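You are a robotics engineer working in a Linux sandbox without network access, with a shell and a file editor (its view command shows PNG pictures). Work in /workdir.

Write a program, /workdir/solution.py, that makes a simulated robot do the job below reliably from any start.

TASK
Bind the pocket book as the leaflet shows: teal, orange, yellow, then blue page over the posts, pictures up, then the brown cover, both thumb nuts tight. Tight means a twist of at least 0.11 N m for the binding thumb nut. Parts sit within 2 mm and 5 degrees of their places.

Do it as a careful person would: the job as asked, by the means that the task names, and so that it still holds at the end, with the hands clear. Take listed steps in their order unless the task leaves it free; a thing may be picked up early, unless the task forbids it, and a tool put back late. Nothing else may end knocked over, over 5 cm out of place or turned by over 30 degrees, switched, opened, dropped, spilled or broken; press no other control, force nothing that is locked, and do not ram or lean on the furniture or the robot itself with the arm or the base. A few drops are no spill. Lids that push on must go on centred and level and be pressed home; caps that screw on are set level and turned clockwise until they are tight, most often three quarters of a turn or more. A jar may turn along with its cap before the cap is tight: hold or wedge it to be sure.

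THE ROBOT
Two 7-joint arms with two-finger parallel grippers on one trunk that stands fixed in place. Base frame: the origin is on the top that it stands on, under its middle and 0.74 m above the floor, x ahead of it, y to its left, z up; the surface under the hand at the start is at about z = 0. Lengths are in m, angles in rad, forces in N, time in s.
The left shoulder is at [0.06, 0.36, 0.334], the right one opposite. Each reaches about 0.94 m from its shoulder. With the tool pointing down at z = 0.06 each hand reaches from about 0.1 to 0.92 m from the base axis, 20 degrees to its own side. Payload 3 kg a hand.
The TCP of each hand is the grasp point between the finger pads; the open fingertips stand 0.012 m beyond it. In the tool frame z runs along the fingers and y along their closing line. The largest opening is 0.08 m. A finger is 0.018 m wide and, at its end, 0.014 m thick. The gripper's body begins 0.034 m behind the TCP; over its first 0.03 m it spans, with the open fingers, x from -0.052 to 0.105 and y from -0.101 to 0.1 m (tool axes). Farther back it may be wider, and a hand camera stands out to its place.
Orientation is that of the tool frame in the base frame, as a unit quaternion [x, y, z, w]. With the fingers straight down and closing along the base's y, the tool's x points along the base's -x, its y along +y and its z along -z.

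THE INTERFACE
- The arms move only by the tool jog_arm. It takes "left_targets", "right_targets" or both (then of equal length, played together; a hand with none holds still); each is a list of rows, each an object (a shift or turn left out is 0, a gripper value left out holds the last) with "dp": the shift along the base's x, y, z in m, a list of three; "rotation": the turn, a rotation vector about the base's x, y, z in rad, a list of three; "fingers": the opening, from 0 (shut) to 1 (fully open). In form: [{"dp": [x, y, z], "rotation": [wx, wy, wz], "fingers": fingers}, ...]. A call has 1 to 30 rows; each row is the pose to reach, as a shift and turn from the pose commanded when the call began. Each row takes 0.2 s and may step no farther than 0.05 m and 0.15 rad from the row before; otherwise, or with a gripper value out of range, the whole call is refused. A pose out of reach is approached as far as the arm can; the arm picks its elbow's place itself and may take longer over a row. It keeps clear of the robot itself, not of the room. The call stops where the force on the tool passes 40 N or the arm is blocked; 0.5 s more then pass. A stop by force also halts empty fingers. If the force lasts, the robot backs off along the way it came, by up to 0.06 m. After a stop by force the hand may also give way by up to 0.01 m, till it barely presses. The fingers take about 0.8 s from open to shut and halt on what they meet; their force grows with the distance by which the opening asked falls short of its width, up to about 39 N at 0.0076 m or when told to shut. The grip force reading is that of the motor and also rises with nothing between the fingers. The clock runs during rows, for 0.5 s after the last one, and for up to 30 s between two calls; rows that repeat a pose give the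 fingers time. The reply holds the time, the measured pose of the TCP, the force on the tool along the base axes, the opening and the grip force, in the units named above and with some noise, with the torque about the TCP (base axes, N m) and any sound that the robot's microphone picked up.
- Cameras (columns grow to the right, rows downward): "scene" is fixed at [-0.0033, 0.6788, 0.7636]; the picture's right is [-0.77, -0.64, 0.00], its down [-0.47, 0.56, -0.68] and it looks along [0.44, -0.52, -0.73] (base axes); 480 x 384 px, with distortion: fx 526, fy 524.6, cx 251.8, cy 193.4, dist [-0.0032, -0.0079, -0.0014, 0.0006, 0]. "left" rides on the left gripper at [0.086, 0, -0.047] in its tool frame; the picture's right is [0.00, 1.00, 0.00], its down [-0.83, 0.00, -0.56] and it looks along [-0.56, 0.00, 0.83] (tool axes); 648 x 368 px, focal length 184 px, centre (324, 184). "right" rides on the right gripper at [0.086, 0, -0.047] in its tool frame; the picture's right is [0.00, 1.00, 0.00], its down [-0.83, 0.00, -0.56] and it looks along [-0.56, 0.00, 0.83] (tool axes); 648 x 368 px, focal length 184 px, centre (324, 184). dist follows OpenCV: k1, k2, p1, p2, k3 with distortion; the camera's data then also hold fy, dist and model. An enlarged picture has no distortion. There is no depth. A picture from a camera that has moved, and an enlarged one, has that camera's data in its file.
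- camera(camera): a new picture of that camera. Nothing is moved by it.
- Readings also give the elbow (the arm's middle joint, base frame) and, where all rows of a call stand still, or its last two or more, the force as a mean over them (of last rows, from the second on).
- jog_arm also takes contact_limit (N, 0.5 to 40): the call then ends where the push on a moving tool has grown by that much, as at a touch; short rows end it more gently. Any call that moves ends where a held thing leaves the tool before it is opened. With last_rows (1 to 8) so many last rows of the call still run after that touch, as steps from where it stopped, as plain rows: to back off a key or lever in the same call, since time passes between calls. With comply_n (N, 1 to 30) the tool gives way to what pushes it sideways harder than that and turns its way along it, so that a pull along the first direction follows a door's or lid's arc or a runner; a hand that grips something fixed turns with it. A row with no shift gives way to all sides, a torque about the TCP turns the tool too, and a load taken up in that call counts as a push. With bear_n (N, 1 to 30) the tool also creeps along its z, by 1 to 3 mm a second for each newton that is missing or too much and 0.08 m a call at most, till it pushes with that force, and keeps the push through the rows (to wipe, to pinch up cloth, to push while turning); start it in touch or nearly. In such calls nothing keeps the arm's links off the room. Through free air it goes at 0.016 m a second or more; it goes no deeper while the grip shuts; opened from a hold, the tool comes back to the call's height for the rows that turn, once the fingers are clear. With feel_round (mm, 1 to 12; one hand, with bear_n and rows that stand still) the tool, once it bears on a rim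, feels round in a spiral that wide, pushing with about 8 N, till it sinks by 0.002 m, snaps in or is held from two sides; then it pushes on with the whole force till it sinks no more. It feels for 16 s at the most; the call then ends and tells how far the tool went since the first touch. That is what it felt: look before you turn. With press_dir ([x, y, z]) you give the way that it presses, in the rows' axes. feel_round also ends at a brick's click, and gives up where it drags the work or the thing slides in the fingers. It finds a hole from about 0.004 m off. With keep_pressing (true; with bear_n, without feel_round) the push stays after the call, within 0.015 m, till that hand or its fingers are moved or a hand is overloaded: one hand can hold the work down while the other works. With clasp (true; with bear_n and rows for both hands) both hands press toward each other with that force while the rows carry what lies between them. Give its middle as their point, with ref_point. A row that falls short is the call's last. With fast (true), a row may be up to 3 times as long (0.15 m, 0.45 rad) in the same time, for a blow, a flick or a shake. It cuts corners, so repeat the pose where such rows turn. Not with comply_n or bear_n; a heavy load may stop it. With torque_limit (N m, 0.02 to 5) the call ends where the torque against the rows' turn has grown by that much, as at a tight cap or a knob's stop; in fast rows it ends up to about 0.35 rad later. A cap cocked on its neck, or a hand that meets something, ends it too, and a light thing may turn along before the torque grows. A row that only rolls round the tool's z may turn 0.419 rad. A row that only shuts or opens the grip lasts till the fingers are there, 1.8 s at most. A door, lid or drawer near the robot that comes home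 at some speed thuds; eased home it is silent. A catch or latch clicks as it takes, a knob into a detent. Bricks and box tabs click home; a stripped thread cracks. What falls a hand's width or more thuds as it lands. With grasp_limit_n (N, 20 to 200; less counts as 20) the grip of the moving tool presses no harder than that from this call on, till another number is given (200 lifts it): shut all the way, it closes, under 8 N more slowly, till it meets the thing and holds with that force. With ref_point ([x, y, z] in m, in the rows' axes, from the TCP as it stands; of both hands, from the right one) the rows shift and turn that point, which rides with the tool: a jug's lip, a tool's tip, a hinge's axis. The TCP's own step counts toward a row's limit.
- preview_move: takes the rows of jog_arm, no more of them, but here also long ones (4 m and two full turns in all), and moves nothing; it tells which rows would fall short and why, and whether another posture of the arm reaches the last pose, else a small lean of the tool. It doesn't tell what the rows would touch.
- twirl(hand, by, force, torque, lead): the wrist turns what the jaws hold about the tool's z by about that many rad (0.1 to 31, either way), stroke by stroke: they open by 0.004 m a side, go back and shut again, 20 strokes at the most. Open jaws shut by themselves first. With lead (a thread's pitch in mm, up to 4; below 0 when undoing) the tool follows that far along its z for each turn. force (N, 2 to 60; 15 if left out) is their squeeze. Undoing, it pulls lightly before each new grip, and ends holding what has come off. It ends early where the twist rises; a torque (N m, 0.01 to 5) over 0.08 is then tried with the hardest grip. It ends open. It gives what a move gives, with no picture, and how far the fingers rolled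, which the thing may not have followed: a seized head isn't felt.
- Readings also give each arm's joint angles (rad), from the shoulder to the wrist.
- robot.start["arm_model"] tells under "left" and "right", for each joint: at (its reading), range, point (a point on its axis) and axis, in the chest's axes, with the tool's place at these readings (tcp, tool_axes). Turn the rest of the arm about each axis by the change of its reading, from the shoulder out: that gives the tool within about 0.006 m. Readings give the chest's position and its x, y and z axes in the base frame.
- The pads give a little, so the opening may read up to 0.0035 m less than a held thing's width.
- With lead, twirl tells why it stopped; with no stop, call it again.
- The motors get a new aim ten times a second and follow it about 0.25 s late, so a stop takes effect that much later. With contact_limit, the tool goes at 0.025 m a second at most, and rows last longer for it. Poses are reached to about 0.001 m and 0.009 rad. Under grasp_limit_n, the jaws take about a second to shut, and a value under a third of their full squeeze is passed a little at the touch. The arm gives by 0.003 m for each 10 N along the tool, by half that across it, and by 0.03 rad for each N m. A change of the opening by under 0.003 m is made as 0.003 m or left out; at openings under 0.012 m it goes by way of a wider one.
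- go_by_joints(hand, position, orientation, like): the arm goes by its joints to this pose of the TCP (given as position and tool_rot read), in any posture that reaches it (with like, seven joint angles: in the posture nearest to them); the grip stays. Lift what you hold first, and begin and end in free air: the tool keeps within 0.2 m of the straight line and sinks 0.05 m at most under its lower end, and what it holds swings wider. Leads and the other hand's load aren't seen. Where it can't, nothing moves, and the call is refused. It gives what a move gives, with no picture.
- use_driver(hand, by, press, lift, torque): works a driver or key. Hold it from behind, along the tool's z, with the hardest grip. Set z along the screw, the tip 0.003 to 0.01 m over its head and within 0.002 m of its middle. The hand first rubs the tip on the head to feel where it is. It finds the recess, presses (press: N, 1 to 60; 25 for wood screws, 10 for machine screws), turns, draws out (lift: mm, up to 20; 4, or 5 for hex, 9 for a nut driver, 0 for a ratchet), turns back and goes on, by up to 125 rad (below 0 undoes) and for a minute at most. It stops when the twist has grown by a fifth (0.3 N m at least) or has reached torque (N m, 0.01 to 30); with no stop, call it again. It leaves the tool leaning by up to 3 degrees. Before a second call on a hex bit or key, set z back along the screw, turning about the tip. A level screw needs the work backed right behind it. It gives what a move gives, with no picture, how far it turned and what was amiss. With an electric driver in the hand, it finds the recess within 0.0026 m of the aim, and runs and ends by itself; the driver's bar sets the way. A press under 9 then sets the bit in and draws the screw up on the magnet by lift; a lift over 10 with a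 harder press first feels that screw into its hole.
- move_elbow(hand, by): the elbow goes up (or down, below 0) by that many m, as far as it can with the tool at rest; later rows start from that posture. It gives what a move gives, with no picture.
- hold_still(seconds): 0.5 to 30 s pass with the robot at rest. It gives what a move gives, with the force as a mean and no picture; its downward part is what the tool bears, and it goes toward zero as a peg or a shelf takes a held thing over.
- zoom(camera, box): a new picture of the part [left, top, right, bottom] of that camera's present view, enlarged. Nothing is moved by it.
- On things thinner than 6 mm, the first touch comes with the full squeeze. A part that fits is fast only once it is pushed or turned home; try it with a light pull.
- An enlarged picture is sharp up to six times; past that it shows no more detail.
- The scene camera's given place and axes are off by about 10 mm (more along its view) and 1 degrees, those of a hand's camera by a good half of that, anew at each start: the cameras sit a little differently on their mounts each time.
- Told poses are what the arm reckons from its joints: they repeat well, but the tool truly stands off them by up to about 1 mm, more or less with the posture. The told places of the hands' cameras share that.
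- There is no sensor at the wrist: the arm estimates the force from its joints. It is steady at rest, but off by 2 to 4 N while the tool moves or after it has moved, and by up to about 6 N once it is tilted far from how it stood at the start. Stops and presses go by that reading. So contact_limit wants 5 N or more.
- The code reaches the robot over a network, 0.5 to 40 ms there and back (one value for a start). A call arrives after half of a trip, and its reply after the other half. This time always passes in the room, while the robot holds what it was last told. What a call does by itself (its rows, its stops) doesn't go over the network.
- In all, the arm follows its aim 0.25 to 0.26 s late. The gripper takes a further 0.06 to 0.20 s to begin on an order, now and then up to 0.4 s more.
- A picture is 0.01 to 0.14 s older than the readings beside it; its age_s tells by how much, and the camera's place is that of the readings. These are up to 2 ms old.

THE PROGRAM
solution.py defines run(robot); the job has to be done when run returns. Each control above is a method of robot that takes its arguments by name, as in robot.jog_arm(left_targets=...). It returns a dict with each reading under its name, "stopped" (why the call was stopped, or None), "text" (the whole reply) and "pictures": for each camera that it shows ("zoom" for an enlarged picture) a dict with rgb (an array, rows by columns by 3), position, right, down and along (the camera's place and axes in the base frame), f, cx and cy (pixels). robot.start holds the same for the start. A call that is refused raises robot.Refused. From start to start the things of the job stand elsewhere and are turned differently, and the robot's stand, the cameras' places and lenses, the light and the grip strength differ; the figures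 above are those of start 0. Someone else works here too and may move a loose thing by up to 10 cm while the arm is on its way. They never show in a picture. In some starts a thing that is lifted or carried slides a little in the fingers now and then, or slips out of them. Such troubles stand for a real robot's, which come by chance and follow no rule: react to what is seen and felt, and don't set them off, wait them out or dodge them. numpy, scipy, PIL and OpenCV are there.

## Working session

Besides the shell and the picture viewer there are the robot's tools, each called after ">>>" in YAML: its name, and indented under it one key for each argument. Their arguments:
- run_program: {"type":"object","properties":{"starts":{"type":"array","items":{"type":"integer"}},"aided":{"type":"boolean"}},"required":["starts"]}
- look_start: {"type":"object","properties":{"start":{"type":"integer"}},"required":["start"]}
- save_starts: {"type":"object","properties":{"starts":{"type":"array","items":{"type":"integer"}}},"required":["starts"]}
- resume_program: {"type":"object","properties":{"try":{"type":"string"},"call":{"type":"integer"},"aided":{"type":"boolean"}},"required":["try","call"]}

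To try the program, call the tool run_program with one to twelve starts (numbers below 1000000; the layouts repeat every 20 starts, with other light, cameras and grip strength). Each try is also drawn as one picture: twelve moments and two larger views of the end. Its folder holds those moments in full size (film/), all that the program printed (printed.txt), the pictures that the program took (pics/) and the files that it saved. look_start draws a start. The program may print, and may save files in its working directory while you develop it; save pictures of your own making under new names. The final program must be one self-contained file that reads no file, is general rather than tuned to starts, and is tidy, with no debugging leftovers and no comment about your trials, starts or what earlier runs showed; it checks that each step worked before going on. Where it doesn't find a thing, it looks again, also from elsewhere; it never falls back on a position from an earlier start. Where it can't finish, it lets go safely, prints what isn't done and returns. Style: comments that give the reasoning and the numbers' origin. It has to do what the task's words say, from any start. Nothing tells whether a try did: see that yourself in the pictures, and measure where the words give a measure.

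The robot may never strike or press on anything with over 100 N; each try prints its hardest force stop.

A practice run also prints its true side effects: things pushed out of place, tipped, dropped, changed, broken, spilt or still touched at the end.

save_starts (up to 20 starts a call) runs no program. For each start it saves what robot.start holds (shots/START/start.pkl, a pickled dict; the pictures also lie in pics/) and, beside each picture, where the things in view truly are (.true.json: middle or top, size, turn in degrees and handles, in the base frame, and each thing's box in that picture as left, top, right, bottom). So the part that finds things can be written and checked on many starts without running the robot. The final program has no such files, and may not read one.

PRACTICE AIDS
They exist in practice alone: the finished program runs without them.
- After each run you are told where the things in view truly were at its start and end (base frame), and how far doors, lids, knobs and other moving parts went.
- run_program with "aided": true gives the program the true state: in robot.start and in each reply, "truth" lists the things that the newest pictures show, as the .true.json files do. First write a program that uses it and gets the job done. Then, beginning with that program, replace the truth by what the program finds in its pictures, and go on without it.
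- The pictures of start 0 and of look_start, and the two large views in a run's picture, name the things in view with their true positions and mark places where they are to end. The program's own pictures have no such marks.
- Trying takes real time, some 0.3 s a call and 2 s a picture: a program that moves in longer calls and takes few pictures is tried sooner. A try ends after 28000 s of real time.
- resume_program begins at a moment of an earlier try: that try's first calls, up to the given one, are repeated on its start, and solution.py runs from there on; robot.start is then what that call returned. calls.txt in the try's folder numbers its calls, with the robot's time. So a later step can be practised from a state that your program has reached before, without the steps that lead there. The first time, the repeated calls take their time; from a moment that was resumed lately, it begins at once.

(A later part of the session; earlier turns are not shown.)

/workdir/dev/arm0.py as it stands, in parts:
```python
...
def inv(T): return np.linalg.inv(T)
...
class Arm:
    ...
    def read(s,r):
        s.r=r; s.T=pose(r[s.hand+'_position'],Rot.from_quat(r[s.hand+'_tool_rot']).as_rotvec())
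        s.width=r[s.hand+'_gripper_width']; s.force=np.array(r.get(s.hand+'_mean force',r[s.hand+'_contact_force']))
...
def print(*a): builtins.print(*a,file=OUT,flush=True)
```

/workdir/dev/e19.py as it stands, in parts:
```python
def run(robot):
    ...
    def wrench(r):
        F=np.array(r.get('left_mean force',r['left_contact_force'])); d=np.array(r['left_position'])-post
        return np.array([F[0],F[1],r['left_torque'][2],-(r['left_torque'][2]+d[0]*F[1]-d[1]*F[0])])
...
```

View /tmp/s.png

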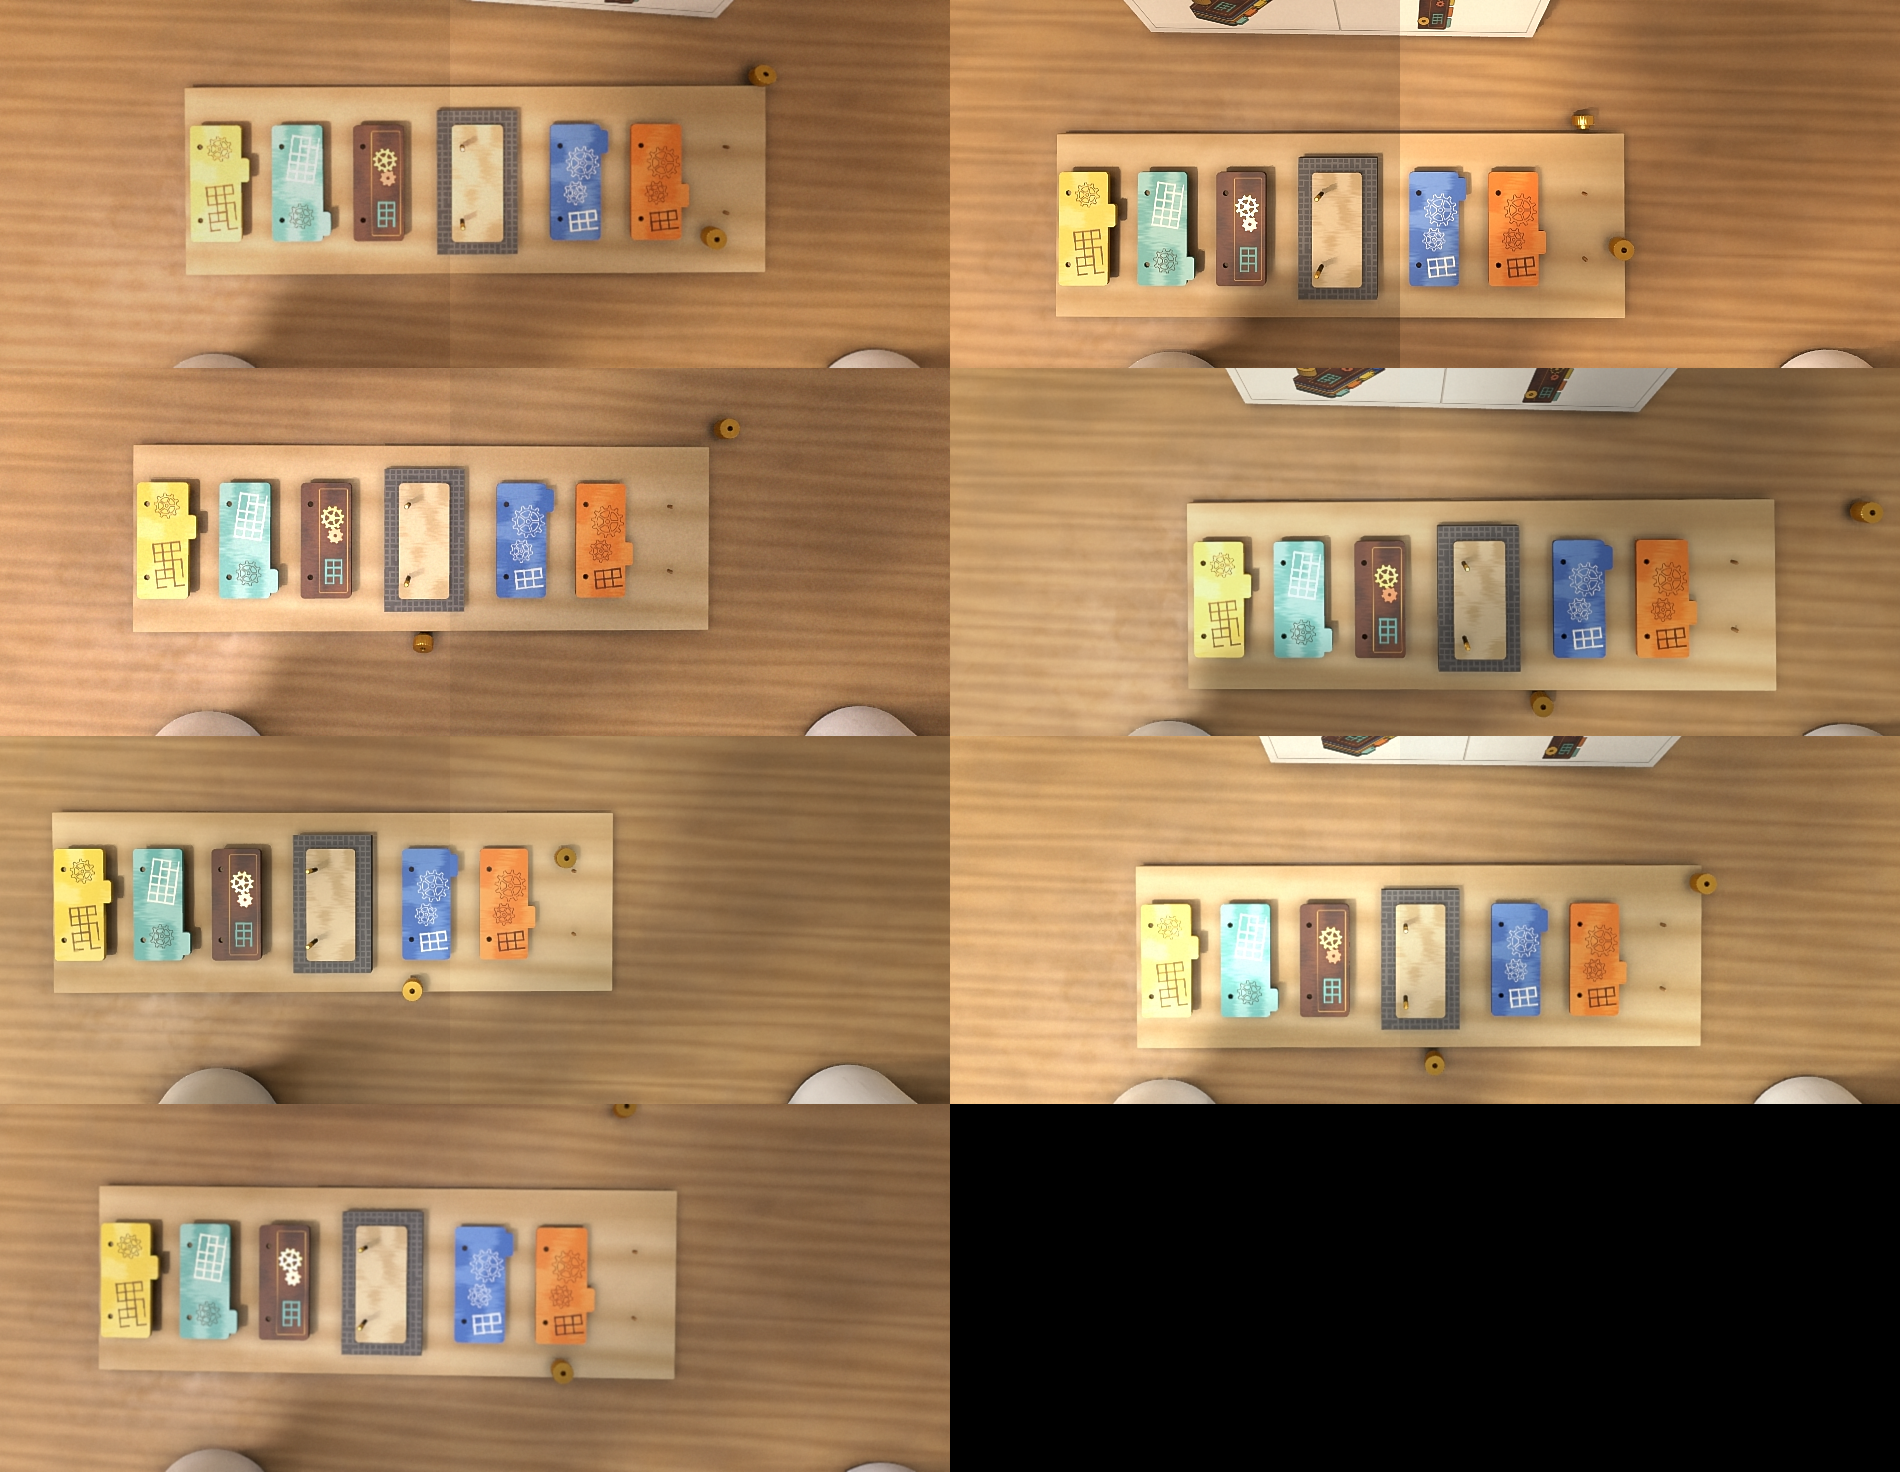

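```bash
mkdir -p /workdir/src; cd /workdir; cat > src/a_parts.py <<'E'
import cv2
import numpy as np
from scipy import ndimage
from scipy.spatial.transform import Rotation

MM = 0.001
UP = np.array([0.0, 0.0, 1.0])


# ---------------------------------------------------------------- poses

def pose(shift=(0, 0, 0), turn=(0, 0, 0)):
    """A 4 x 4 pose from a shift and a rotation vector."""
    result = np.eye(4)
    result[:3, :3] = Rotation.from_rotvec(turn).as_matrix()
    result[:3, 3] = shift
    return result


def inverse(frame):
    return np.linalg.inv(frame)


def carry(frame, points):
    """Points given in a frame, in the axes that the frame itself is given in."""
    return np.asarray(points, float) @ frame[:3, :3].T + frame[:3, 3]


def turn_of(frame):
    return Rotation.from_matrix(frame[:3, :3]).as_rotvec()


def yaw_of(frame):
    return np.arctan2(frame[1, 0] - frame[0, 1], frame[0, 0] + frame[1, 1])


def lean_of(frame):
    """The angle between a frame's z and the vertical."""
    return np.arccos(np.clip(frame[2, 2], -1, 1))


def wrap(angle):
    return (angle + np.pi) % (2 * np.pi) - np.pi


def unit(vectors):
    vectors = np.asarray(vectors, float)
    return vectors / np.maximum(np.linalg.norm(vectors, axis=-1, keepdims=True), 1e-12)


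def level(point, yaw=0.0):
    return pose(point, (0, 0, yaw))


def tool(point, yaw=0.0, tilt=0.0):
    """A tool pose: fingers down and closing along y, then the wrist leaned
    toward +x by tilt, then the whole turned about the vertical by yaw."""
    return level(point, yaw) @ pose(turn=(0, tilt, 0)) @ pose(turn=(0, np.pi, 0))


# ---------------------------------------------------------------- shapes

class Block:
    """An upright prism with rounded corners, given in mm. With the largest
    corner radius it is a cylinder."""

    def __init__(self, middle, size, heights, radius=0.0, drawn=True):
        self.middle = np.array([*middle, sum(heights) / 2]) * MM
        self.half = np.array([*size, heights[1] - heights[0]]) * MM / 2
        self.radius = radius * MM
        self.round = 2 * radius >= max(size)
        self.drawn = drawn

    def gap(self, points):
        """The distance of points from the block, below 0 inside it."""
        out = np.abs(points - self.middle) - self.half
        corner = out[..., :2] + self.radius
        side = (np.linalg.norm(np.maximum(corner, 0), axis=-1)
                + np.minimum(corner.max(-1), 0) - self.radius)
        both = np.stack([side, out[..., 2]], -1)
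        return np.linalg.norm(np.maximum(both, 0), axis=-1) + np.minimum(both.max(-1), 0)

    def hides(self, points, eye):
        """Which points lie behind the block as seen from the eye."""
        skin = 0.1 * MM   # so that a block doesn't hide its own outline
        way = eye - points
        way[np.abs(way) < 1e-9] = 1e-9
        ends = np.stack([(self.middle + s * (self.half - skin) - points) / way for s in (-1, 1)])
        enter, leave = np.maximum(ends.min(0).max(1), 0), np.minimum(ends.max(0).min(1), 1)
        hidden = enter < leave
        if self.radius and hidden.any():
            along = np.linspace(enter[hidden], leave[hidden], 7)[..., None]
            hidden[hidden] = (self.gap(points[hidden] + along * way[hidden]) < -skin / 2).any(0)
        return hidden

    def rim(self):
        """Points round the block's side, from its middle, and their outward normals."""
        points, normals = [], []
        core = self.half[:2] - self.radius
        step = max(2 * MM, self.half.max() / 50)
        arc = (np.arange(10 if self.radius > 8 * MM else 4) + 0.5)
        for quarter, signs in enumerate([(1, 1), (-1, 1), (-1, -1), (1, -1)]):
            if self.radius > MM:
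                angles = (quarter + arc / len(arc)) * np.pi / 2
                normals += list(np.stack([np.cos(angles), np.sin(angles)], 1))
                points += list(core * signs + self.radius * np.array(normals[-len(arc):]))
            axis, sign = quarter % 2, signs[0]
            count = int(2 * core[1 - axis] / step)
            for share in (np.arange(count) + 0.5) / max(count, 1):
                normals.append(np.eye(2)[axis] * sign)
                points.append(self.half[:2] * normals[-1]
                              + np.eye(2)[1 - axis] * core[1 - axis] * (2 * share - 1))
        return np.pad(points, ((0, 0), (0, 1))), np.pad(normals, ((0, 0), (0, 1)))


def cylinder(middle, diameter, heights, drawn=True):
    return Block(middle, (diameter, diameter), heights, diameter / 2, drawn)


class Thing:
    """A rigid thing made of blocks, and where it is believed to be."""

    def __init__(self, name, blocks, holes=()):
        self.name, self.blocks, self.pose = name, blocks, None
        points, tangents = [], []
        for block in [b for b in blocks if b.drawn] + list(holes):
            rim, normals = block.rim()
            if block not in holes:
                # Where one block adjoins another (a page and its tab) there is no edge.
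                beyond = block.middle + rim + 0.3 * MM * normals
                free = np.all([b.gap(beyond) > 0 for b in blocks], 0)
                rim, normals = rim[free], normals[free]
            for side in (1,) if block in holes else (1, -1):
                points.append(block.middle + rim + side * block.half[2] * UP)
                tangents.append(np.cross(UP, normals))
        self.rims = np.concatenate(points or [np.zeros((0, 3))])
        self.tangents = np.concatenate(tangents or [np.zeros((0, 3))])

    @property
    def place(self):
        return self.pose[:3, 3]

    def at(self, frame):
        """A copy of the thing at another pose."""
        twin = Thing.__new__(Thing)
        twin.__dict__.update(self.__dict__, pose=frame.copy())
        return twin

    def gap(self, points):
        local = carry(inverse(self.pose), points)
        return np.min([block.gap(local) for block in self.blocks], 0)

    def hides(self, points, eye):
        back = inverse(self.pose)
        points, eye = carry(back, points), carry(back, eye)
        return np.any([block.hides(points, eye) for block in self.blocks], 0)

    def edges(self, eye):
        """Points on the thing's edges and their directions: the rims of its
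        blocks, and the two lines along which a cylinder's side turns out of sight."""
        points, tangents = [self.rims], [self.tangents]
        eye = carry(inverse(self.pose), eye)
        for block in self.blocks:
            away = (eye - block.middle)[:2]
            if block.round and block.drawn and np.linalg.norm(away) > 1.2 * block.radius:
                spread = np.arccos(block.radius / np.linalg.norm(away))
                heights = np.arange(MM / 2 - block.half[2], block.half[2], MM)[:, None]
                for angle in np.arctan2(away[1], away[0]) + np.array([-spread, spread]):
                    foot = block.radius * np.array([np.cos(angle), np.sin(angle), 0])
                    points.append(block.middle + foot + heights * UP)
                    tangents.append(np.tile(UP, (len(heights), 1)))
        return (carry(self.pose, np.concatenate(points)),
                np.concatenate(tangents) @ self.pose[:3, :3].T)


# ---------------------------------------------------------------- the kit
# Sizes in mm, measured in enlarged pictures of the parts. A flat part's origin
# is the middle of its underside, x runs along it and +y toward its holes.

SHEET = (120, 52)
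POSTS = [(-38, 16), (38, 16)]
TABS = {"teal": -42, "orange": -14, "yellow": 14, "blue": 42}
ORDER = ["teal", "orange", "yellow", "blue", "brown"]
THICKNESS = {"back": 4, "teal": 3, "orange": 3, "yellow": 3, "blue": 3, "brown": 4}
POST_TOP = 28
NUT_WIDTH, NUT_HEIGHT = 22, 14
BOARD_TOP, MAT_TOP, RAIL_TOP = 9, 19, 17
MAT = (150, 82)


def make_sheet(name):
    heights = (0, THICKNESS[name])
    blocks = [Block((0, 0), SHEET, heights, 4)]
    if name == "back":
        return Thing(name, blocks + [cylinder(post, 5, (4, POST_TOP - 1)) for post in POSTS])
    if name in TABS:
        blocks.append(Block((TABS[name], -26), (24, 16), heights, 3))
    return Thing(name, blocks, [cylinder(post, 5.8, heights) for post in POSTS])


def make_nut():
    """The origin is the middle of the collar's underside."""
    return Thing("nut", [cylinder((0, 0), NUT_WIDTH, (4, NUT_HEIGHT)), cylinder((0, 0), 12, (0, 4))],
                 [cylinder((0, 0), 6, (0, NUT_HEIGHT))])


def make_board():
    """The board with its mat, the rails that the pages wait on and two pegs."""
    rails = [Block((x, y), (5, 30), (BOARD_TOP, RAIL_TOP), drawn=False)
             for x in (-22, 22) for y in (-186, -102, 102, 186, 270)]
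    pegs = [cylinder((x, -265), 4, (BOARD_TOP, 14), drawn=False) for x in (-35, 35)]
    return Thing("board", [Block((0, 0), (200, 620), (0, BOARD_TOP)),
                           Block((0, 0), MAT, (BOARD_TOP, MAT_TOP))] + rails + pegs)


def make_fingers(width):
    """The fingers and the gripper's body in the tool frame, at an opening in m."""
    half = width / MM / 2
    blocks = [Block((0, 0), (64, 204), (-70, -34), drawn=False)]
    for side in (-1, 1):
        blocks.append(Block((0, side * (half + 7)), (19, 15), (-8, 12.5), drawn=False))
        blocks.append(Block((0, side * (half + 12)), (23, 25), (-34, -4), drawn=False))
    return Thing("fingers", blocks)
E
cat > src/b_sight.py <<'E'


# ---------------------------------------------------------------- pictures

class View:
    """A picture of a hand's camera. Its place is the told one, corrected by
    what that hand has learned about its camera's mount."""

    def __init__(self, picture, hand, fingers):
        self.rgb = np.asarray(picture["rgb"], np.float32)
        self.f = float(picture["f"])
        self.centre = np.array([picture["cx"], picture["cy"]], float) - 0.5
        self.told = np.eye(4)
        self.told[:3, :3] = Rotation.from_matrix(
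            np.array([picture["right"], picture["down"], picture["along"]]).T).as_matrix()
        self.told[:3, 3] = picture["position"]
        self.hand, self.fingers = hand, fingers

    @property
    def frame(self):
        return self.told @ self.hand.correction

    def project(self, points):
        """The pixels of points, and their depths."""
        local = carry(inverse(self.frame), points)
        depth = np.maximum(local[..., 2], 1e-3)
        return self.centre + self.f * local[..., :2] / depth[..., None], depth

    def shows(self, pixels, margin=2):
        limit = np.array(self.rgb.shape[1::-1]) - 1 - margin
        return ((pixels >= margin) & (pixels <= limit)).all(-1)

    def colours(self, pixels):
        """The colours at a two-dimensional array of pixels."""
        return cv2.remap(self.rgb, pixels.astype(np.float32), None, cv2.INTER_LINEAR,
                         borderMode=cv2.BORDER_REPLICATE)

    def outline(self, thing, others):
        """The visible points of a thing's edges: places, pixels, depths and
        the edges' normals in the picture."""
        eye = self.frame[:3, 3]
        points, tangents = thing.edges(eye)
        pixels, depth = self.project(points)
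        along = self.project(points + MM * tangents)[0] - pixels
        # An edge that runs toward the camera is too short in the picture to tell anything.
        keep = self.shows(pixels) & (np.linalg.norm(along, axis=1) > 0.25 * MM * self.f / depth)
        for hider in [thing, self.fingers, *others]:
            if keep.any():
                keep[keep] = ~hider.hides(points[keep], eye)
        return points[keep], pixels[keep], depth[keep], unit(along[keep]) @ [[0, 1], [-1, 0]]

    def find_edges(self, pixels, normals, spread):
        """Look across each expected edge for steps in colour. Gives how far off
        they lie (a mean that favours strong steps within about spread pixels)
        and a weight from 0 to 1 for having found one."""
        blur = max(1.0, 0.12 * spread.mean())
        reach = int(2.5 * spread.mean() + 3 * blur + 2)
        offsets = np.arange(-reach, reach + 1)
        line = pixels[:, None] + offsets[:, None] * normals[:, None]
        aside = 1.5 * blur * (normals @ [[0, 1], [-1, 0]])[:, None]
        profile = sum(self.colours(line + k * aside) for k in (-1, 0, 1)) / 3
        slope = ndimage.gaussian_filter1d(profile, blur, axis=1, order=1) * 2.5 * max(blur, 1.3)
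        # A shadow changes brightness but hardly hue, so a change of hue counts more.
        tone = unit(ndimage.gaussian_filter1d(profile, blur, axis=1) + 10)
        plain = (slope ** 2).sum(2)
        hue = plain - (slope * tone).sum(2) ** 2
        step = np.sqrt(np.maximum(plain + 6 * hue, 0)) / (profile.mean((1, 2))[:, None] + 40)
        before, here, after = step[:, :-2], step[:, 1:-1], step[:, 2:]
        peak = (here > before) & (here >= after)
        where = offsets[1:-1] + peak * (after - before) / np.maximum(4 * here - 2 * before - 2 * after, 1e-9)
        # Wood grain and camera noise give steps of up to about 0.15.
        strength = peak * here ** 3 / (here ** 3 + 0.25 ** 3) * np.sqrt(here / (here.max(1, keepdims=True) + 1e-9))
        votes = strength * np.exp(-0.5 * (where / spread[:, None]) ** 2)
        total = votes.sum(1)
        return (votes * where).sum(1) / (total + 1e-9), np.minimum(total, 1)


def support(thing, views, others=(), tolerance=0.5 * MM):
    """The share of a thing's visible edges that the pictures bear out."""
    weights = [np.zeros(10)]   # a glimpse of a few points is no proof
    for view in views:
        _, pixels, depth, normals = view.outline(thing, others)
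        if len(pixels):
            weights.append(view.find_edges(pixels, normals, np.maximum(tolerance * view.f / depth, 0.8))[1])
    return np.concatenate(weights).mean()


def fit(things, slacks, views, reach, others=(), calibrate=False):
    """Move things till their edges lie on the edges in the pictures.

    A thing's slack says how far it may be from its present pose (m and rad,
    in its own axes); reach is how far off the edges are looked for at first.
    With calibrate, the mount of the camera that took the views is fitted too."""
    hand = views[0].hand
    priors = [thing.pose.copy() for thing in things]
    stiffness = np.concatenate(slacks) ** -2.0
    if calibrate:
        # The task gives a hand camera's error as a good half of 10 mm and 1 degree.
        stiffness = np.concatenate([stiffness, np.repeat([6 * MM, 0.012], 3) ** -2.0])
    for spread in [reach, *np.geomspace(reach, 0.3 * MM, 9), 0.3 * MM]:
        strays = [inverse(prior) @ thing.pose for prior, thing in zip(priors, things)]
        strays += [hand.correction] * calibrate
        normal = np.diag(stiffness)
        pull = -stiffness * np.concatenate([[*s[:3, 3], *turn_of(s)] for s in strays])
        for view in views:
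            frame = view.frame
            for k, thing in enumerate(things):
                hiders = [*others, *(t for t in things if t is not thing)]
                points, pixels, depth, normals = view.outline(thing, hiders)
                if not len(points):
                    continue
                window = np.maximum(spread * view.f / depth, 1.0)
                offset, weight = view.find_edges(pixels, normals, window)
                # How far an edge moves in the picture for a move of its point, in camera axes.
                slant = (normals * (pixels - view.centre)).sum(1) / view.f
                gain = np.column_stack([normals, -slant]) * (view.f / depth)[:, None]
                own = gain @ frame[:3, :3].T @ thing.pose[:3, :3]
                rows = np.zeros((len(points), len(stiffness)))
                rows[:, 6 * k:6 * k + 6] = np.hstack([own, np.cross(carry(inverse(thing.pose), points), own)])
                if calibrate:
                    rows[:, -6:] = -np.hstack([gain, np.cross(carry(inverse(frame), points), gain)])
                weighted = rows * (weight / window ** 2)[:, None]
                normal += weighted.T @ rows
                pull += weighted.T @ offset
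        steps = np.linalg.solve(normal, pull).reshape(-1, 6)
        for thing, step in zip(things, steps):
            thing.pose = thing.pose @ pose(step[:3], step[3:])
        if calibrate:
            hand.correction = hand.correction @ pose(steps[-1, :3], steps[-1, 3:])
E
cat > dev/vt.py <<'E'
import sys,pickle,time,types,glob
import numpy as np, cv2
np.set_printoptions(precision=2,suppress=True,linewidth=200)
for f in sorted(glob.glob('/workdir/src/[a-c]_*.py')): exec(compile(open(f).read(),f,'exec'))
def H(): return types.SimpleNamespace(correction=np.eye(4))
def mkview(t,hand,w=0.08): return View(t[2],hand,make_fingers(w).at(t[3]))
def p6(T): return np.r_[T[:3,3]*1000,np.degrees(turn_of(T))]
def tr(truth,name): return [t for t in truth if name in t['name']]
def tpose(t):
    dy=0.004 if 'tabbed' in t['name'] else 0
    T=level((t['centre'][0],t['centre'][1],t['foot_top_z'][0]),np.radians(t['yaw']+90))
    return T@pose((0,dy,0))
def draw(view,things,others=(),s=1,rot=True):
    im=cv2.resize(view.rgb.astype(np.uint8),None,fx=s,fy=s,interpolation=cv2.INTER_CUBIC)
    for t in things:
        P,px,d,n=view.outline(t,[o for o in [*things,*others] if o is not t])
        if not len(P): continue
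        off,w=view.find_edges(px,n,np.maximum(0.5*MM*view.f/d,0.8))
        for q,ww in zip(px,w): cv2.circle(im,tuple(np.round(((q+0.5)*s-0.5)*16).astype(int)),12,(0,255,0) if ww>0.4 else (255,0,255),-1,cv2.LINE_AA,4)
    return cv2.rotate(im,cv2.ROTATE_180) if rot else im
def sheet(ims,cols,fn='/tmp/s.png',s=1):
    ims=list(ims)
    while len(ims)%cols: ims.append(ims[0]*0)
    S=np.vstack([np.hstack(ims[k:k+cols]) for k in range(0,len(ims),cols)])
    if s!=1: S=cv2.resize(S,None,fx=s,fy=s,interpolation=cv2.INTER_AREA)
    cv2.imwrite(fn,S[...,::-1])
FLAT=np.array([.01,.01,.001,.003,.003,.1])
E
cat > dev/t1.py <<'E'
exec(open('/workdir/dev/vt.py').read())
ims=[]
for s in (1,15,17,19,6,7,12,18):
    L=pickle.load(open(f'/workdir/runs/007_start{s}/log.pkl','rb')); h=H(); truth=L[0][4]
    V=[mkview(t,h) for t in L if t[0]=='calL']
    S=[mkview(t,h) for t in L if t[0] in('surveyR','surveyL')]
    board=make_board().at(tpose(tr(truth,'board')[0])); T=[board]+[make_sheet(n).at(tpose(tr(truth,n)[0])) for n in ['back']+ORDER]
    T0=[t.pose.copy() for t in T]
    t0=time.time()
    fit(T,[FLAT]*7,S,0.005,calibrate=False)
    fit(T,[FLAT]*7,V+S,0.004,calibrate=True)
    print(s,'corr',p6(h.correction),'%.1fs'%(time.time()-t0))
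    for t,a in zip(T,T0):
        if t.name in('board','back','brown','blue'): print('   ',t.name,p6(inv:=inverse(a)@t.pose),'sup',np.array([support(t,[v],[o for o in T if o is not t]) for v in V+S]))
    if s==1: ims+=[draw(v,T) for v in V+S]
sheet(ims,2)
E
python3 dev/t1.py
```

```text
1 corr [ 1.5   3.54  3.8   0.23 -0.12 -0.09] 2.4s
    board [-0.07 -1.45 -0.66 -0.01 -0.36  0.05] sup [0.62 0.6  0.58 0.53 0.75 0.66]
    back [-0.03 -0.46 -0.02 -0.13 -0.09  0.  ] sup [0.92 0.9  0.92 0.91 0.   0.88]
    blue [ 0.03 -0.52 -0.12  0.05  0.04 -0.04] sup [0.54 0.71 0.82 0.79 0.91 0.91]
    brown [-0.02  0.66 -0.45 -2.51  0.05  0.04] sup [0.47 0.52 0.62 0.57 0.   0.59]
15 corr [-1.97  1.94  2.24  0.54  0.01 -0.01] 2.3s
    board [-12.38  -3.24   5.92   0.42  -0.35   0.17] sup [0.23 0.28 0.46 0.04 0.7  0.75]
    back [ 6.24 -3.98  6.19 -0.29  0.32  0.14] sup [0.3  0.06 0.39 0.07 0.52 0.45]
    blue [-11.57  -3.99   4.97   0.3    0.46   0.11] sup [0.   0.12 0.78 0.13 0.83 0.  ]
    brown [-9.26 -0.52 -3.32 -0.56  0.38 -0.51] sup [0.01 0.19 0.3  0.22 0.   0.42]
17 corr [ 0.06  0.65 -1.01 -0.59  0.28  0.69] 2.5s
    board [-3.39 -3.48 -1.82 -0.01 -0.22 -0.49] sup [0.6  0.22 0.41 0.52 0.77 0.65]
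    back [-3.22 -2.63 -0.36  0.04 -0.27 -0.53] sup [0.31 0.29 0.89 0.16 0.88 0.87]
    blue [-2.95 -2.69 -0.62 -0.09  0.11 -0.52] sup [0.01 0.03 0.81 0.16 0.91 0.91]
    brown [-2.39 -2.22 -1.23  0.13  0.09 -0.42] sup [0.29 0.17 0.7  0.24 0.   0.74]
19 corr [ 4.32 -3.62  4.06  0.06 -0.88 -0.67] 2.2s
    board [ 0.23  1.2  -1.11  0.12 -0.09  0.48] sup [0.61 0.62 0.57 0.6  0.63 0.67]
    back [ 0.16  0.15 -0.22  0.   -0.12  0.43] sup [0.9  0.9  0.9  0.9  0.85 0.87]
    blue [ 1.05  0.3  -0.6   0.36  0.12  0.36] sup [0.55 0.73 0.88 0.78 0.88 0.  ]
    brown [-0.53  3.06 -0.94 -1.39  0.25  0.7 ] sup [0.41 0.54 0.32 0.42 0.   0.51]
6 corr [-5.87  1.37  3.2  -0.12  0.87  0.92] 2.6s
    board [-3.44 -2.53  5.3  -0.28 -0.12 -0.43] sup [0.41 0.58 0.54 0.1  0.65 0.72]
    back [-3.34 -3.3   6.4  -0.13 -0.02 -0.48] sup [0.29 0.27 0.89 0.05 0.81 0.  ]
    blue [-4.27 -3.45  5.66 -0.2   0.28 -0.51] sup [0.   0.26 0.82 0.05 0.79 0.  ]
    brown [ 0.41  0.87 -3.67  0.01  0.3  -5.43] sup [0.09 0.23 0.22 0.22 0.34 0.29]
7 corr [ 1.44 -3.95 -9.49 -0.03 -0.21 -0.4 ] 3.0s
    board [ 0.57  0.69 -0.65  0.04 -0.41  0.58] sup [0.61 0.6  0.59 0.59 0.77 0.71]
    back [ 0.43 -0.32  0.5  -0.01 -0.37  0.54] sup [0.9  0.89 0.89 0.9  0.   0.78]
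    blue [ 1.53 -0.21 -0.13  0.43  0.    0.52] sup [0.55 0.72 0.75 0.55 0.89 0.89]
    brown [-0.75  2.49 -1.69 -2.06  0.29  1.14] sup [0.35 0.62 0.5  0.21 0.   0.53]
12 corr [-1.95  5.3  -2.46  0.42 -0.07 -0.16] 2.6s
    board [-0.1   1.28 -0.41  0.06 -0.41  0.41] sup [0.59 0.47 0.56 0.57 0.7  0.78]
    back [-0.06  0.41  0.47  0.11 -0.14  0.32] sup [0.9  0.85 0.88 0.9  0.86 0.86]
    blue [0.68 0.54 0.09 0.17 0.08 0.2 ] sup [0.64 0.77 0.72 0.81 0.83 0.  ]
    brown [-0.3   2.74 -0.68 -1.69 -0.05  0.98] sup [0.53 0.48 0.44 0.33 0.   0.43]
18 corr [-0.64  5.17  7.26  0.36  0.75 -0.5 ] 2.5s
    board [-0.46 -0.95 -0.57 -0.12 -0.09 -0.1 ] sup [0.6  0.48 0.5  0.56 0.6  0.6 ]
    back [-0.31  0.27  0.61  0.03  0.15 -0.15] sup [0.85 0.86 0.86 0.85 0.85 0.83]
    blue [-0.57  0.22  0.32  0.21  0.12 -0.18] sup [0.5  0.64 0.74 0.67 0.85 0.85]
    brown [-0.07  0.24 -0.16  0.03  0.05 -0.14] sup [0.53 0.62 0.67 0.61 0.   0.54]
```

View /tmp/s.png

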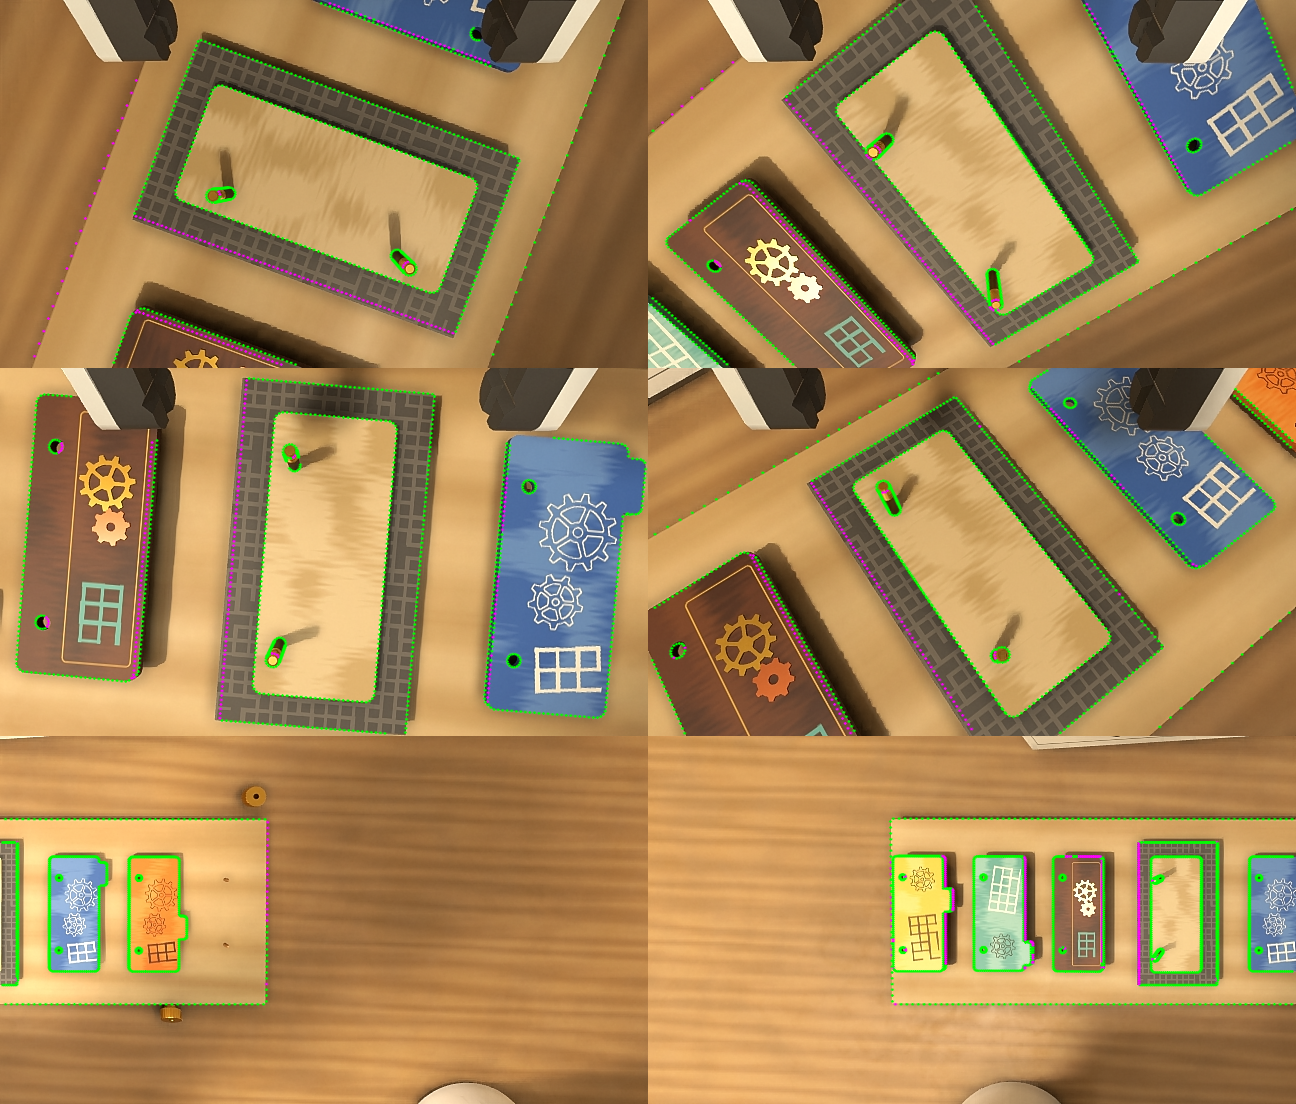

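```bash
cd /workdir; sed -i 's/^MAT = (150, 82)/MAT = (150, 84)/' src/a_parts.py; cat >> dev/vt.py <<'E'
def ortho(view,T,x0,x1,y0,y1,z,res):
    xs=np.arange(x1,x0,-res); ys=np.arange(y1,y0,-res)
    X,Y=np.meshgrid(xs,ys,indexing='ij'); P=carry(T,np.stack([X,Y,0*X+z],-1)*MM)
    return view.colours(view.project(P)[0]).astype(np.uint8)
def resid(thing,views,sel,others=()):
    out=[]
    for v in views:
        P,px,d,n=v.outline(thing,others)
        if not len(P): continue
        off,w=v.find_edges(px,n,np.maximum(0.6*MM*v.f/d,1)); loc=carry(inverse(thing.pose),P)*1000
        for name,f,outward in sel:
            m=f(loc)&(w>0.3)
            if m.any():
                o=outward(loc[m]); g=((v.project(P[m]+MM*(o@thing.pose[:3,:3].T))[0]-px[m])*n[m]).sum(1)
                k=np.abs(g)>0.4*MM*v.f/d[m]
                out+=[(name,a) for a in off[m][k]/g[k]]
    return {nm:(round(float(np.median([a for n_,a in out if n_==nm])),2),sum(n_==nm for n_,a in out)) for nm,_,_ in sel if any(n_==nm for n_,a in out)}
E
cat > dev/t2.py <<'E'
exec(open('/workdir/dev/vt.py').read())
ims=[]
sx=lambda l:np.sign(l[:,:1])*[1,0,0]; sy=lambda l:np.sign(l[:,1:2])*[0,1,0]
rad=lambda l:unit((l-np.c_[38*np.sign(l[:,0]),0*l[:,0]+16,l[:,2]]))
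nearpost=lambda l:np.hypot(np.abs(l[:,0])-38,l[:,1]-16)<4
for s in (1,15,17,19,6,7,12,18):
    L=pickle.load(open(f'/workdir/runs/007_start{s}/log.pkl','rb')); h=H(); truth=L[0][4]
    V=[mkview(t,h) for t in L if t[0]=='calL']
    S=[mkview(t,h) for t in L if t[0] in('surveyR','surveyL')]
    board=make_board().at(tpose(tr(truth,'board')[0])); T=[board]+[make_sheet(n).at(tpose(tr(truth,n)[0])) for n in ['back']+ORDER]
    T0=[t.pose.copy() for t in T]
    for reach in (0.010,0.004): fit(T[:2],[FLAT]*2,V,reach,calibrate=True)
    fit(T[:2],[FLAT]*2,V+S,0.002,calibrate=True)
    fit(T[2:],[FLAT*[1,1,.3,.3,.3,1]]*5,V+S,0.002,T[:2])
    print(s,'corr',p6(h.correction),'back',p6(inverse(T0[1])@T[1].pose),'board',p6(inverse(T0[0])@T[0].pose),'sup',np.array([support(T[1],[v]) for v in V]))
    if s in(1,7,12):
      print('   mat',resid(T[0],V,[('x',lambda l:(abs(abs(l[:,0])-75)<.1)&(l[:,2]>18),sx),('y',lambda l:(abs(abs(l[:,1])-42)<.1)&(l[:,2]>18),sy)],T[1:]),'board',resid(T[0],V+S,[('x',lambda l:(abs(abs(l[:,0])-100)<.1)&(l[:,2]>8),sx),('y',lambda l:(abs(abs(l[:,1])-310)<.1)&(l[:,2]>8),sy)],T[1:]))
      for t in (T[1],T[5],T[6]): print('  ',t.name,resid(t,V,[('x',lambda l:(abs(abs(l[:,0])-60)<.1)&(l[:,2]>2),sx),('y',lambda l:(abs(abs(l[:,1])-26)<.1)&(l[:,2]>2),sy),('taby',lambda l:(abs(l[:,1]+34)<.1)&(l[:,2]>2),sy),('r',nearpost,rad),('px',nearpost,sx),('py',nearpost,sy),('tip',lambda l:l[:,2]>26.9,lambda l:0*l+UP)]))
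    if s==12:
        ims=[ortho(V[2],t.pose,-66,66,-40,32,z,0.15) for t,z in((T[1],4),(T[6],4),(T[5],3))]
        for im in ims:
            for x in range(-60,61,10): cv2.line(im,(0,int((66-x)/.15)),(10,int((66-x)/.15)),(255,0,0))
            for y in range(-30,31,10): cv2.line(im,(int((32-y)/.15),0),(int((32-y)/.15),10),(255,0,0))
sheet(ims,3)
E
python3 dev/t2.py
```

```text
1 corr [ 1.69  3.65  4.01  0.28 -0.19  0.06] back [-0.06 -0.46 -0.19 -0.19 -0.06 -0.16] board [-0.08 -0.53 -0.95 -0.2  -0.18 -0.11] sup [0.92 0.91 0.92 0.91]
   mat {'x': (0.08, 307), 'y': (0.03, 582)} board {'x': (-0.32, 359), 'y': (-0.51, 50)}
   back {'x': (-0.01, 192), 'y': (0.07, 452), 'r': (-0.15, 484), 'px': (0.07, 308), 'py': (0.01, 394), 'tip': (-0.85, 12)}
   blue {'x': (0.08, 91), 'y': (0.08, 165), 'taby': (-0.08, 10), 'r': (-0.03, 88), 'px': (0.03, 66), 'py': (0.01, 66)}
   brown {'x': (0.04, 90), 'y': (0.01, 302), 'r': (-0.01, 62), 'px': (0.0, 46), 'py': (-0.02, 47)}
15 corr [ 4.58 13.28  8.01  0.36 -0.36 -0.09] back [ 0.2   0.02  0.28  0.11 -0.08  0.28] board [ 0.2  -0.04 -0.59  0.07 -0.03  0.3 ] sup [0.88 0.88 0.86 0.87]
17 corr [ 2.07  3.48 -1.48 -0.64  0.33  0.64] back [-0.02 -0.41  0.08  0.   -0.07 -0.43] board [-0.07 -0.45 -0.66 -0.09 -0.22 -0.4 ] sup [0.92 0.9  0.91 0.92]
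19 corr [ 5.13 -3.44  3.99  0.11 -1.13 -0.15] back [ 0.2   0.18 -0.16 -0.13  0.01 -0.08] board [ 0.21  0.18 -0.98 -0.03  0.05 -0.06] sup [0.91 0.9  0.9  0.91]
6 corr [-2.13  3.73  8.73 -0.23  0.84  0.56] back [ 0.29 -0.57  0.59 -0.07  0.05 -0.13] board [ 0.2  -0.59 -0.28 -0.18 -0.21 -0.09] sup [0.89 0.84 0.89 0.89]
7 corr [ 2.51 -2.91 -9.89  0.34 -0.52  0.25] back [ 0.37 -0.23  0.79 -0.06 -0.04 -0.12] board [ 0.37 -0.34 -0.21 -0.2  -0.09 -0.08] sup [0.91 0.89 0.91 0.91]
   mat {'x': (0.08, 305), 'y': (0.04, 588)} board {'x': (-0.32, 392), 'y': (-0.81, 64)}
   back {'x': (-0.02, 192), 'y': (0.06, 456), 'r': (-0.17, 400), 'px': (0.17, 170), 'py': (-0.01, 350), 'tip': (-1.14, 14)}
   blue {'x': (0.09, 126), 'y': (0.11, 193), 'taby': (-0.12, 11), 'r': (-0.09, 81), 'px': (0.04, 60), 'py': (0.02, 61)}
   brown {'x': (0.02, 120), 'y': (0.04, 361), 'r': (-0.01, 86), 'px': (-0.03, 65), 'py': (-0.05, 65)}
12 corr [-1.58  5.15 -2.71  0.39 -0.2   0.06] back [-0.07  0.47  0.68  0.07 -0.03  0.11] board [-0.09  0.42 -0.24  0.08 -0.13  0.15] sup [0.9  0.86 0.88 0.9 ]
   mat {'x': (0.11, 324), 'y': (0.07, 591)} board {'x': (-0.29, 407), 'y': (-0.41, 54)}
   back {'x': (0.02, 192), 'y': (0.1, 450), 'r': (-0.21, 480), 'px': (0.1, 362), 'py': (0.03, 389), 'tip': (-1.25, 15)}
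   blue {'x': (0.09, 84), 'y': (0.19, 217), 'taby': (0.01, 5), 'r': (-0.13, 63), 'px': (0.08, 45), 'py': (-0.09, 48)}
   brown {'x': (0.05, 77), 'y': (0.07, 284), 'r': (-0.04, 43), 'px': (-0.01, 33), 'py': (0.08, 31)}
18 corr [-0.46  5.43  7.2   0.47  0.66 -0.13] back [-0.32  0.27  0.68 -0.02  0.31 -0.52] board [-0.47  0.15 -0.41 -0.05  0.11 -0.51] sup [0.86 0.86 0.85 0.86]
```

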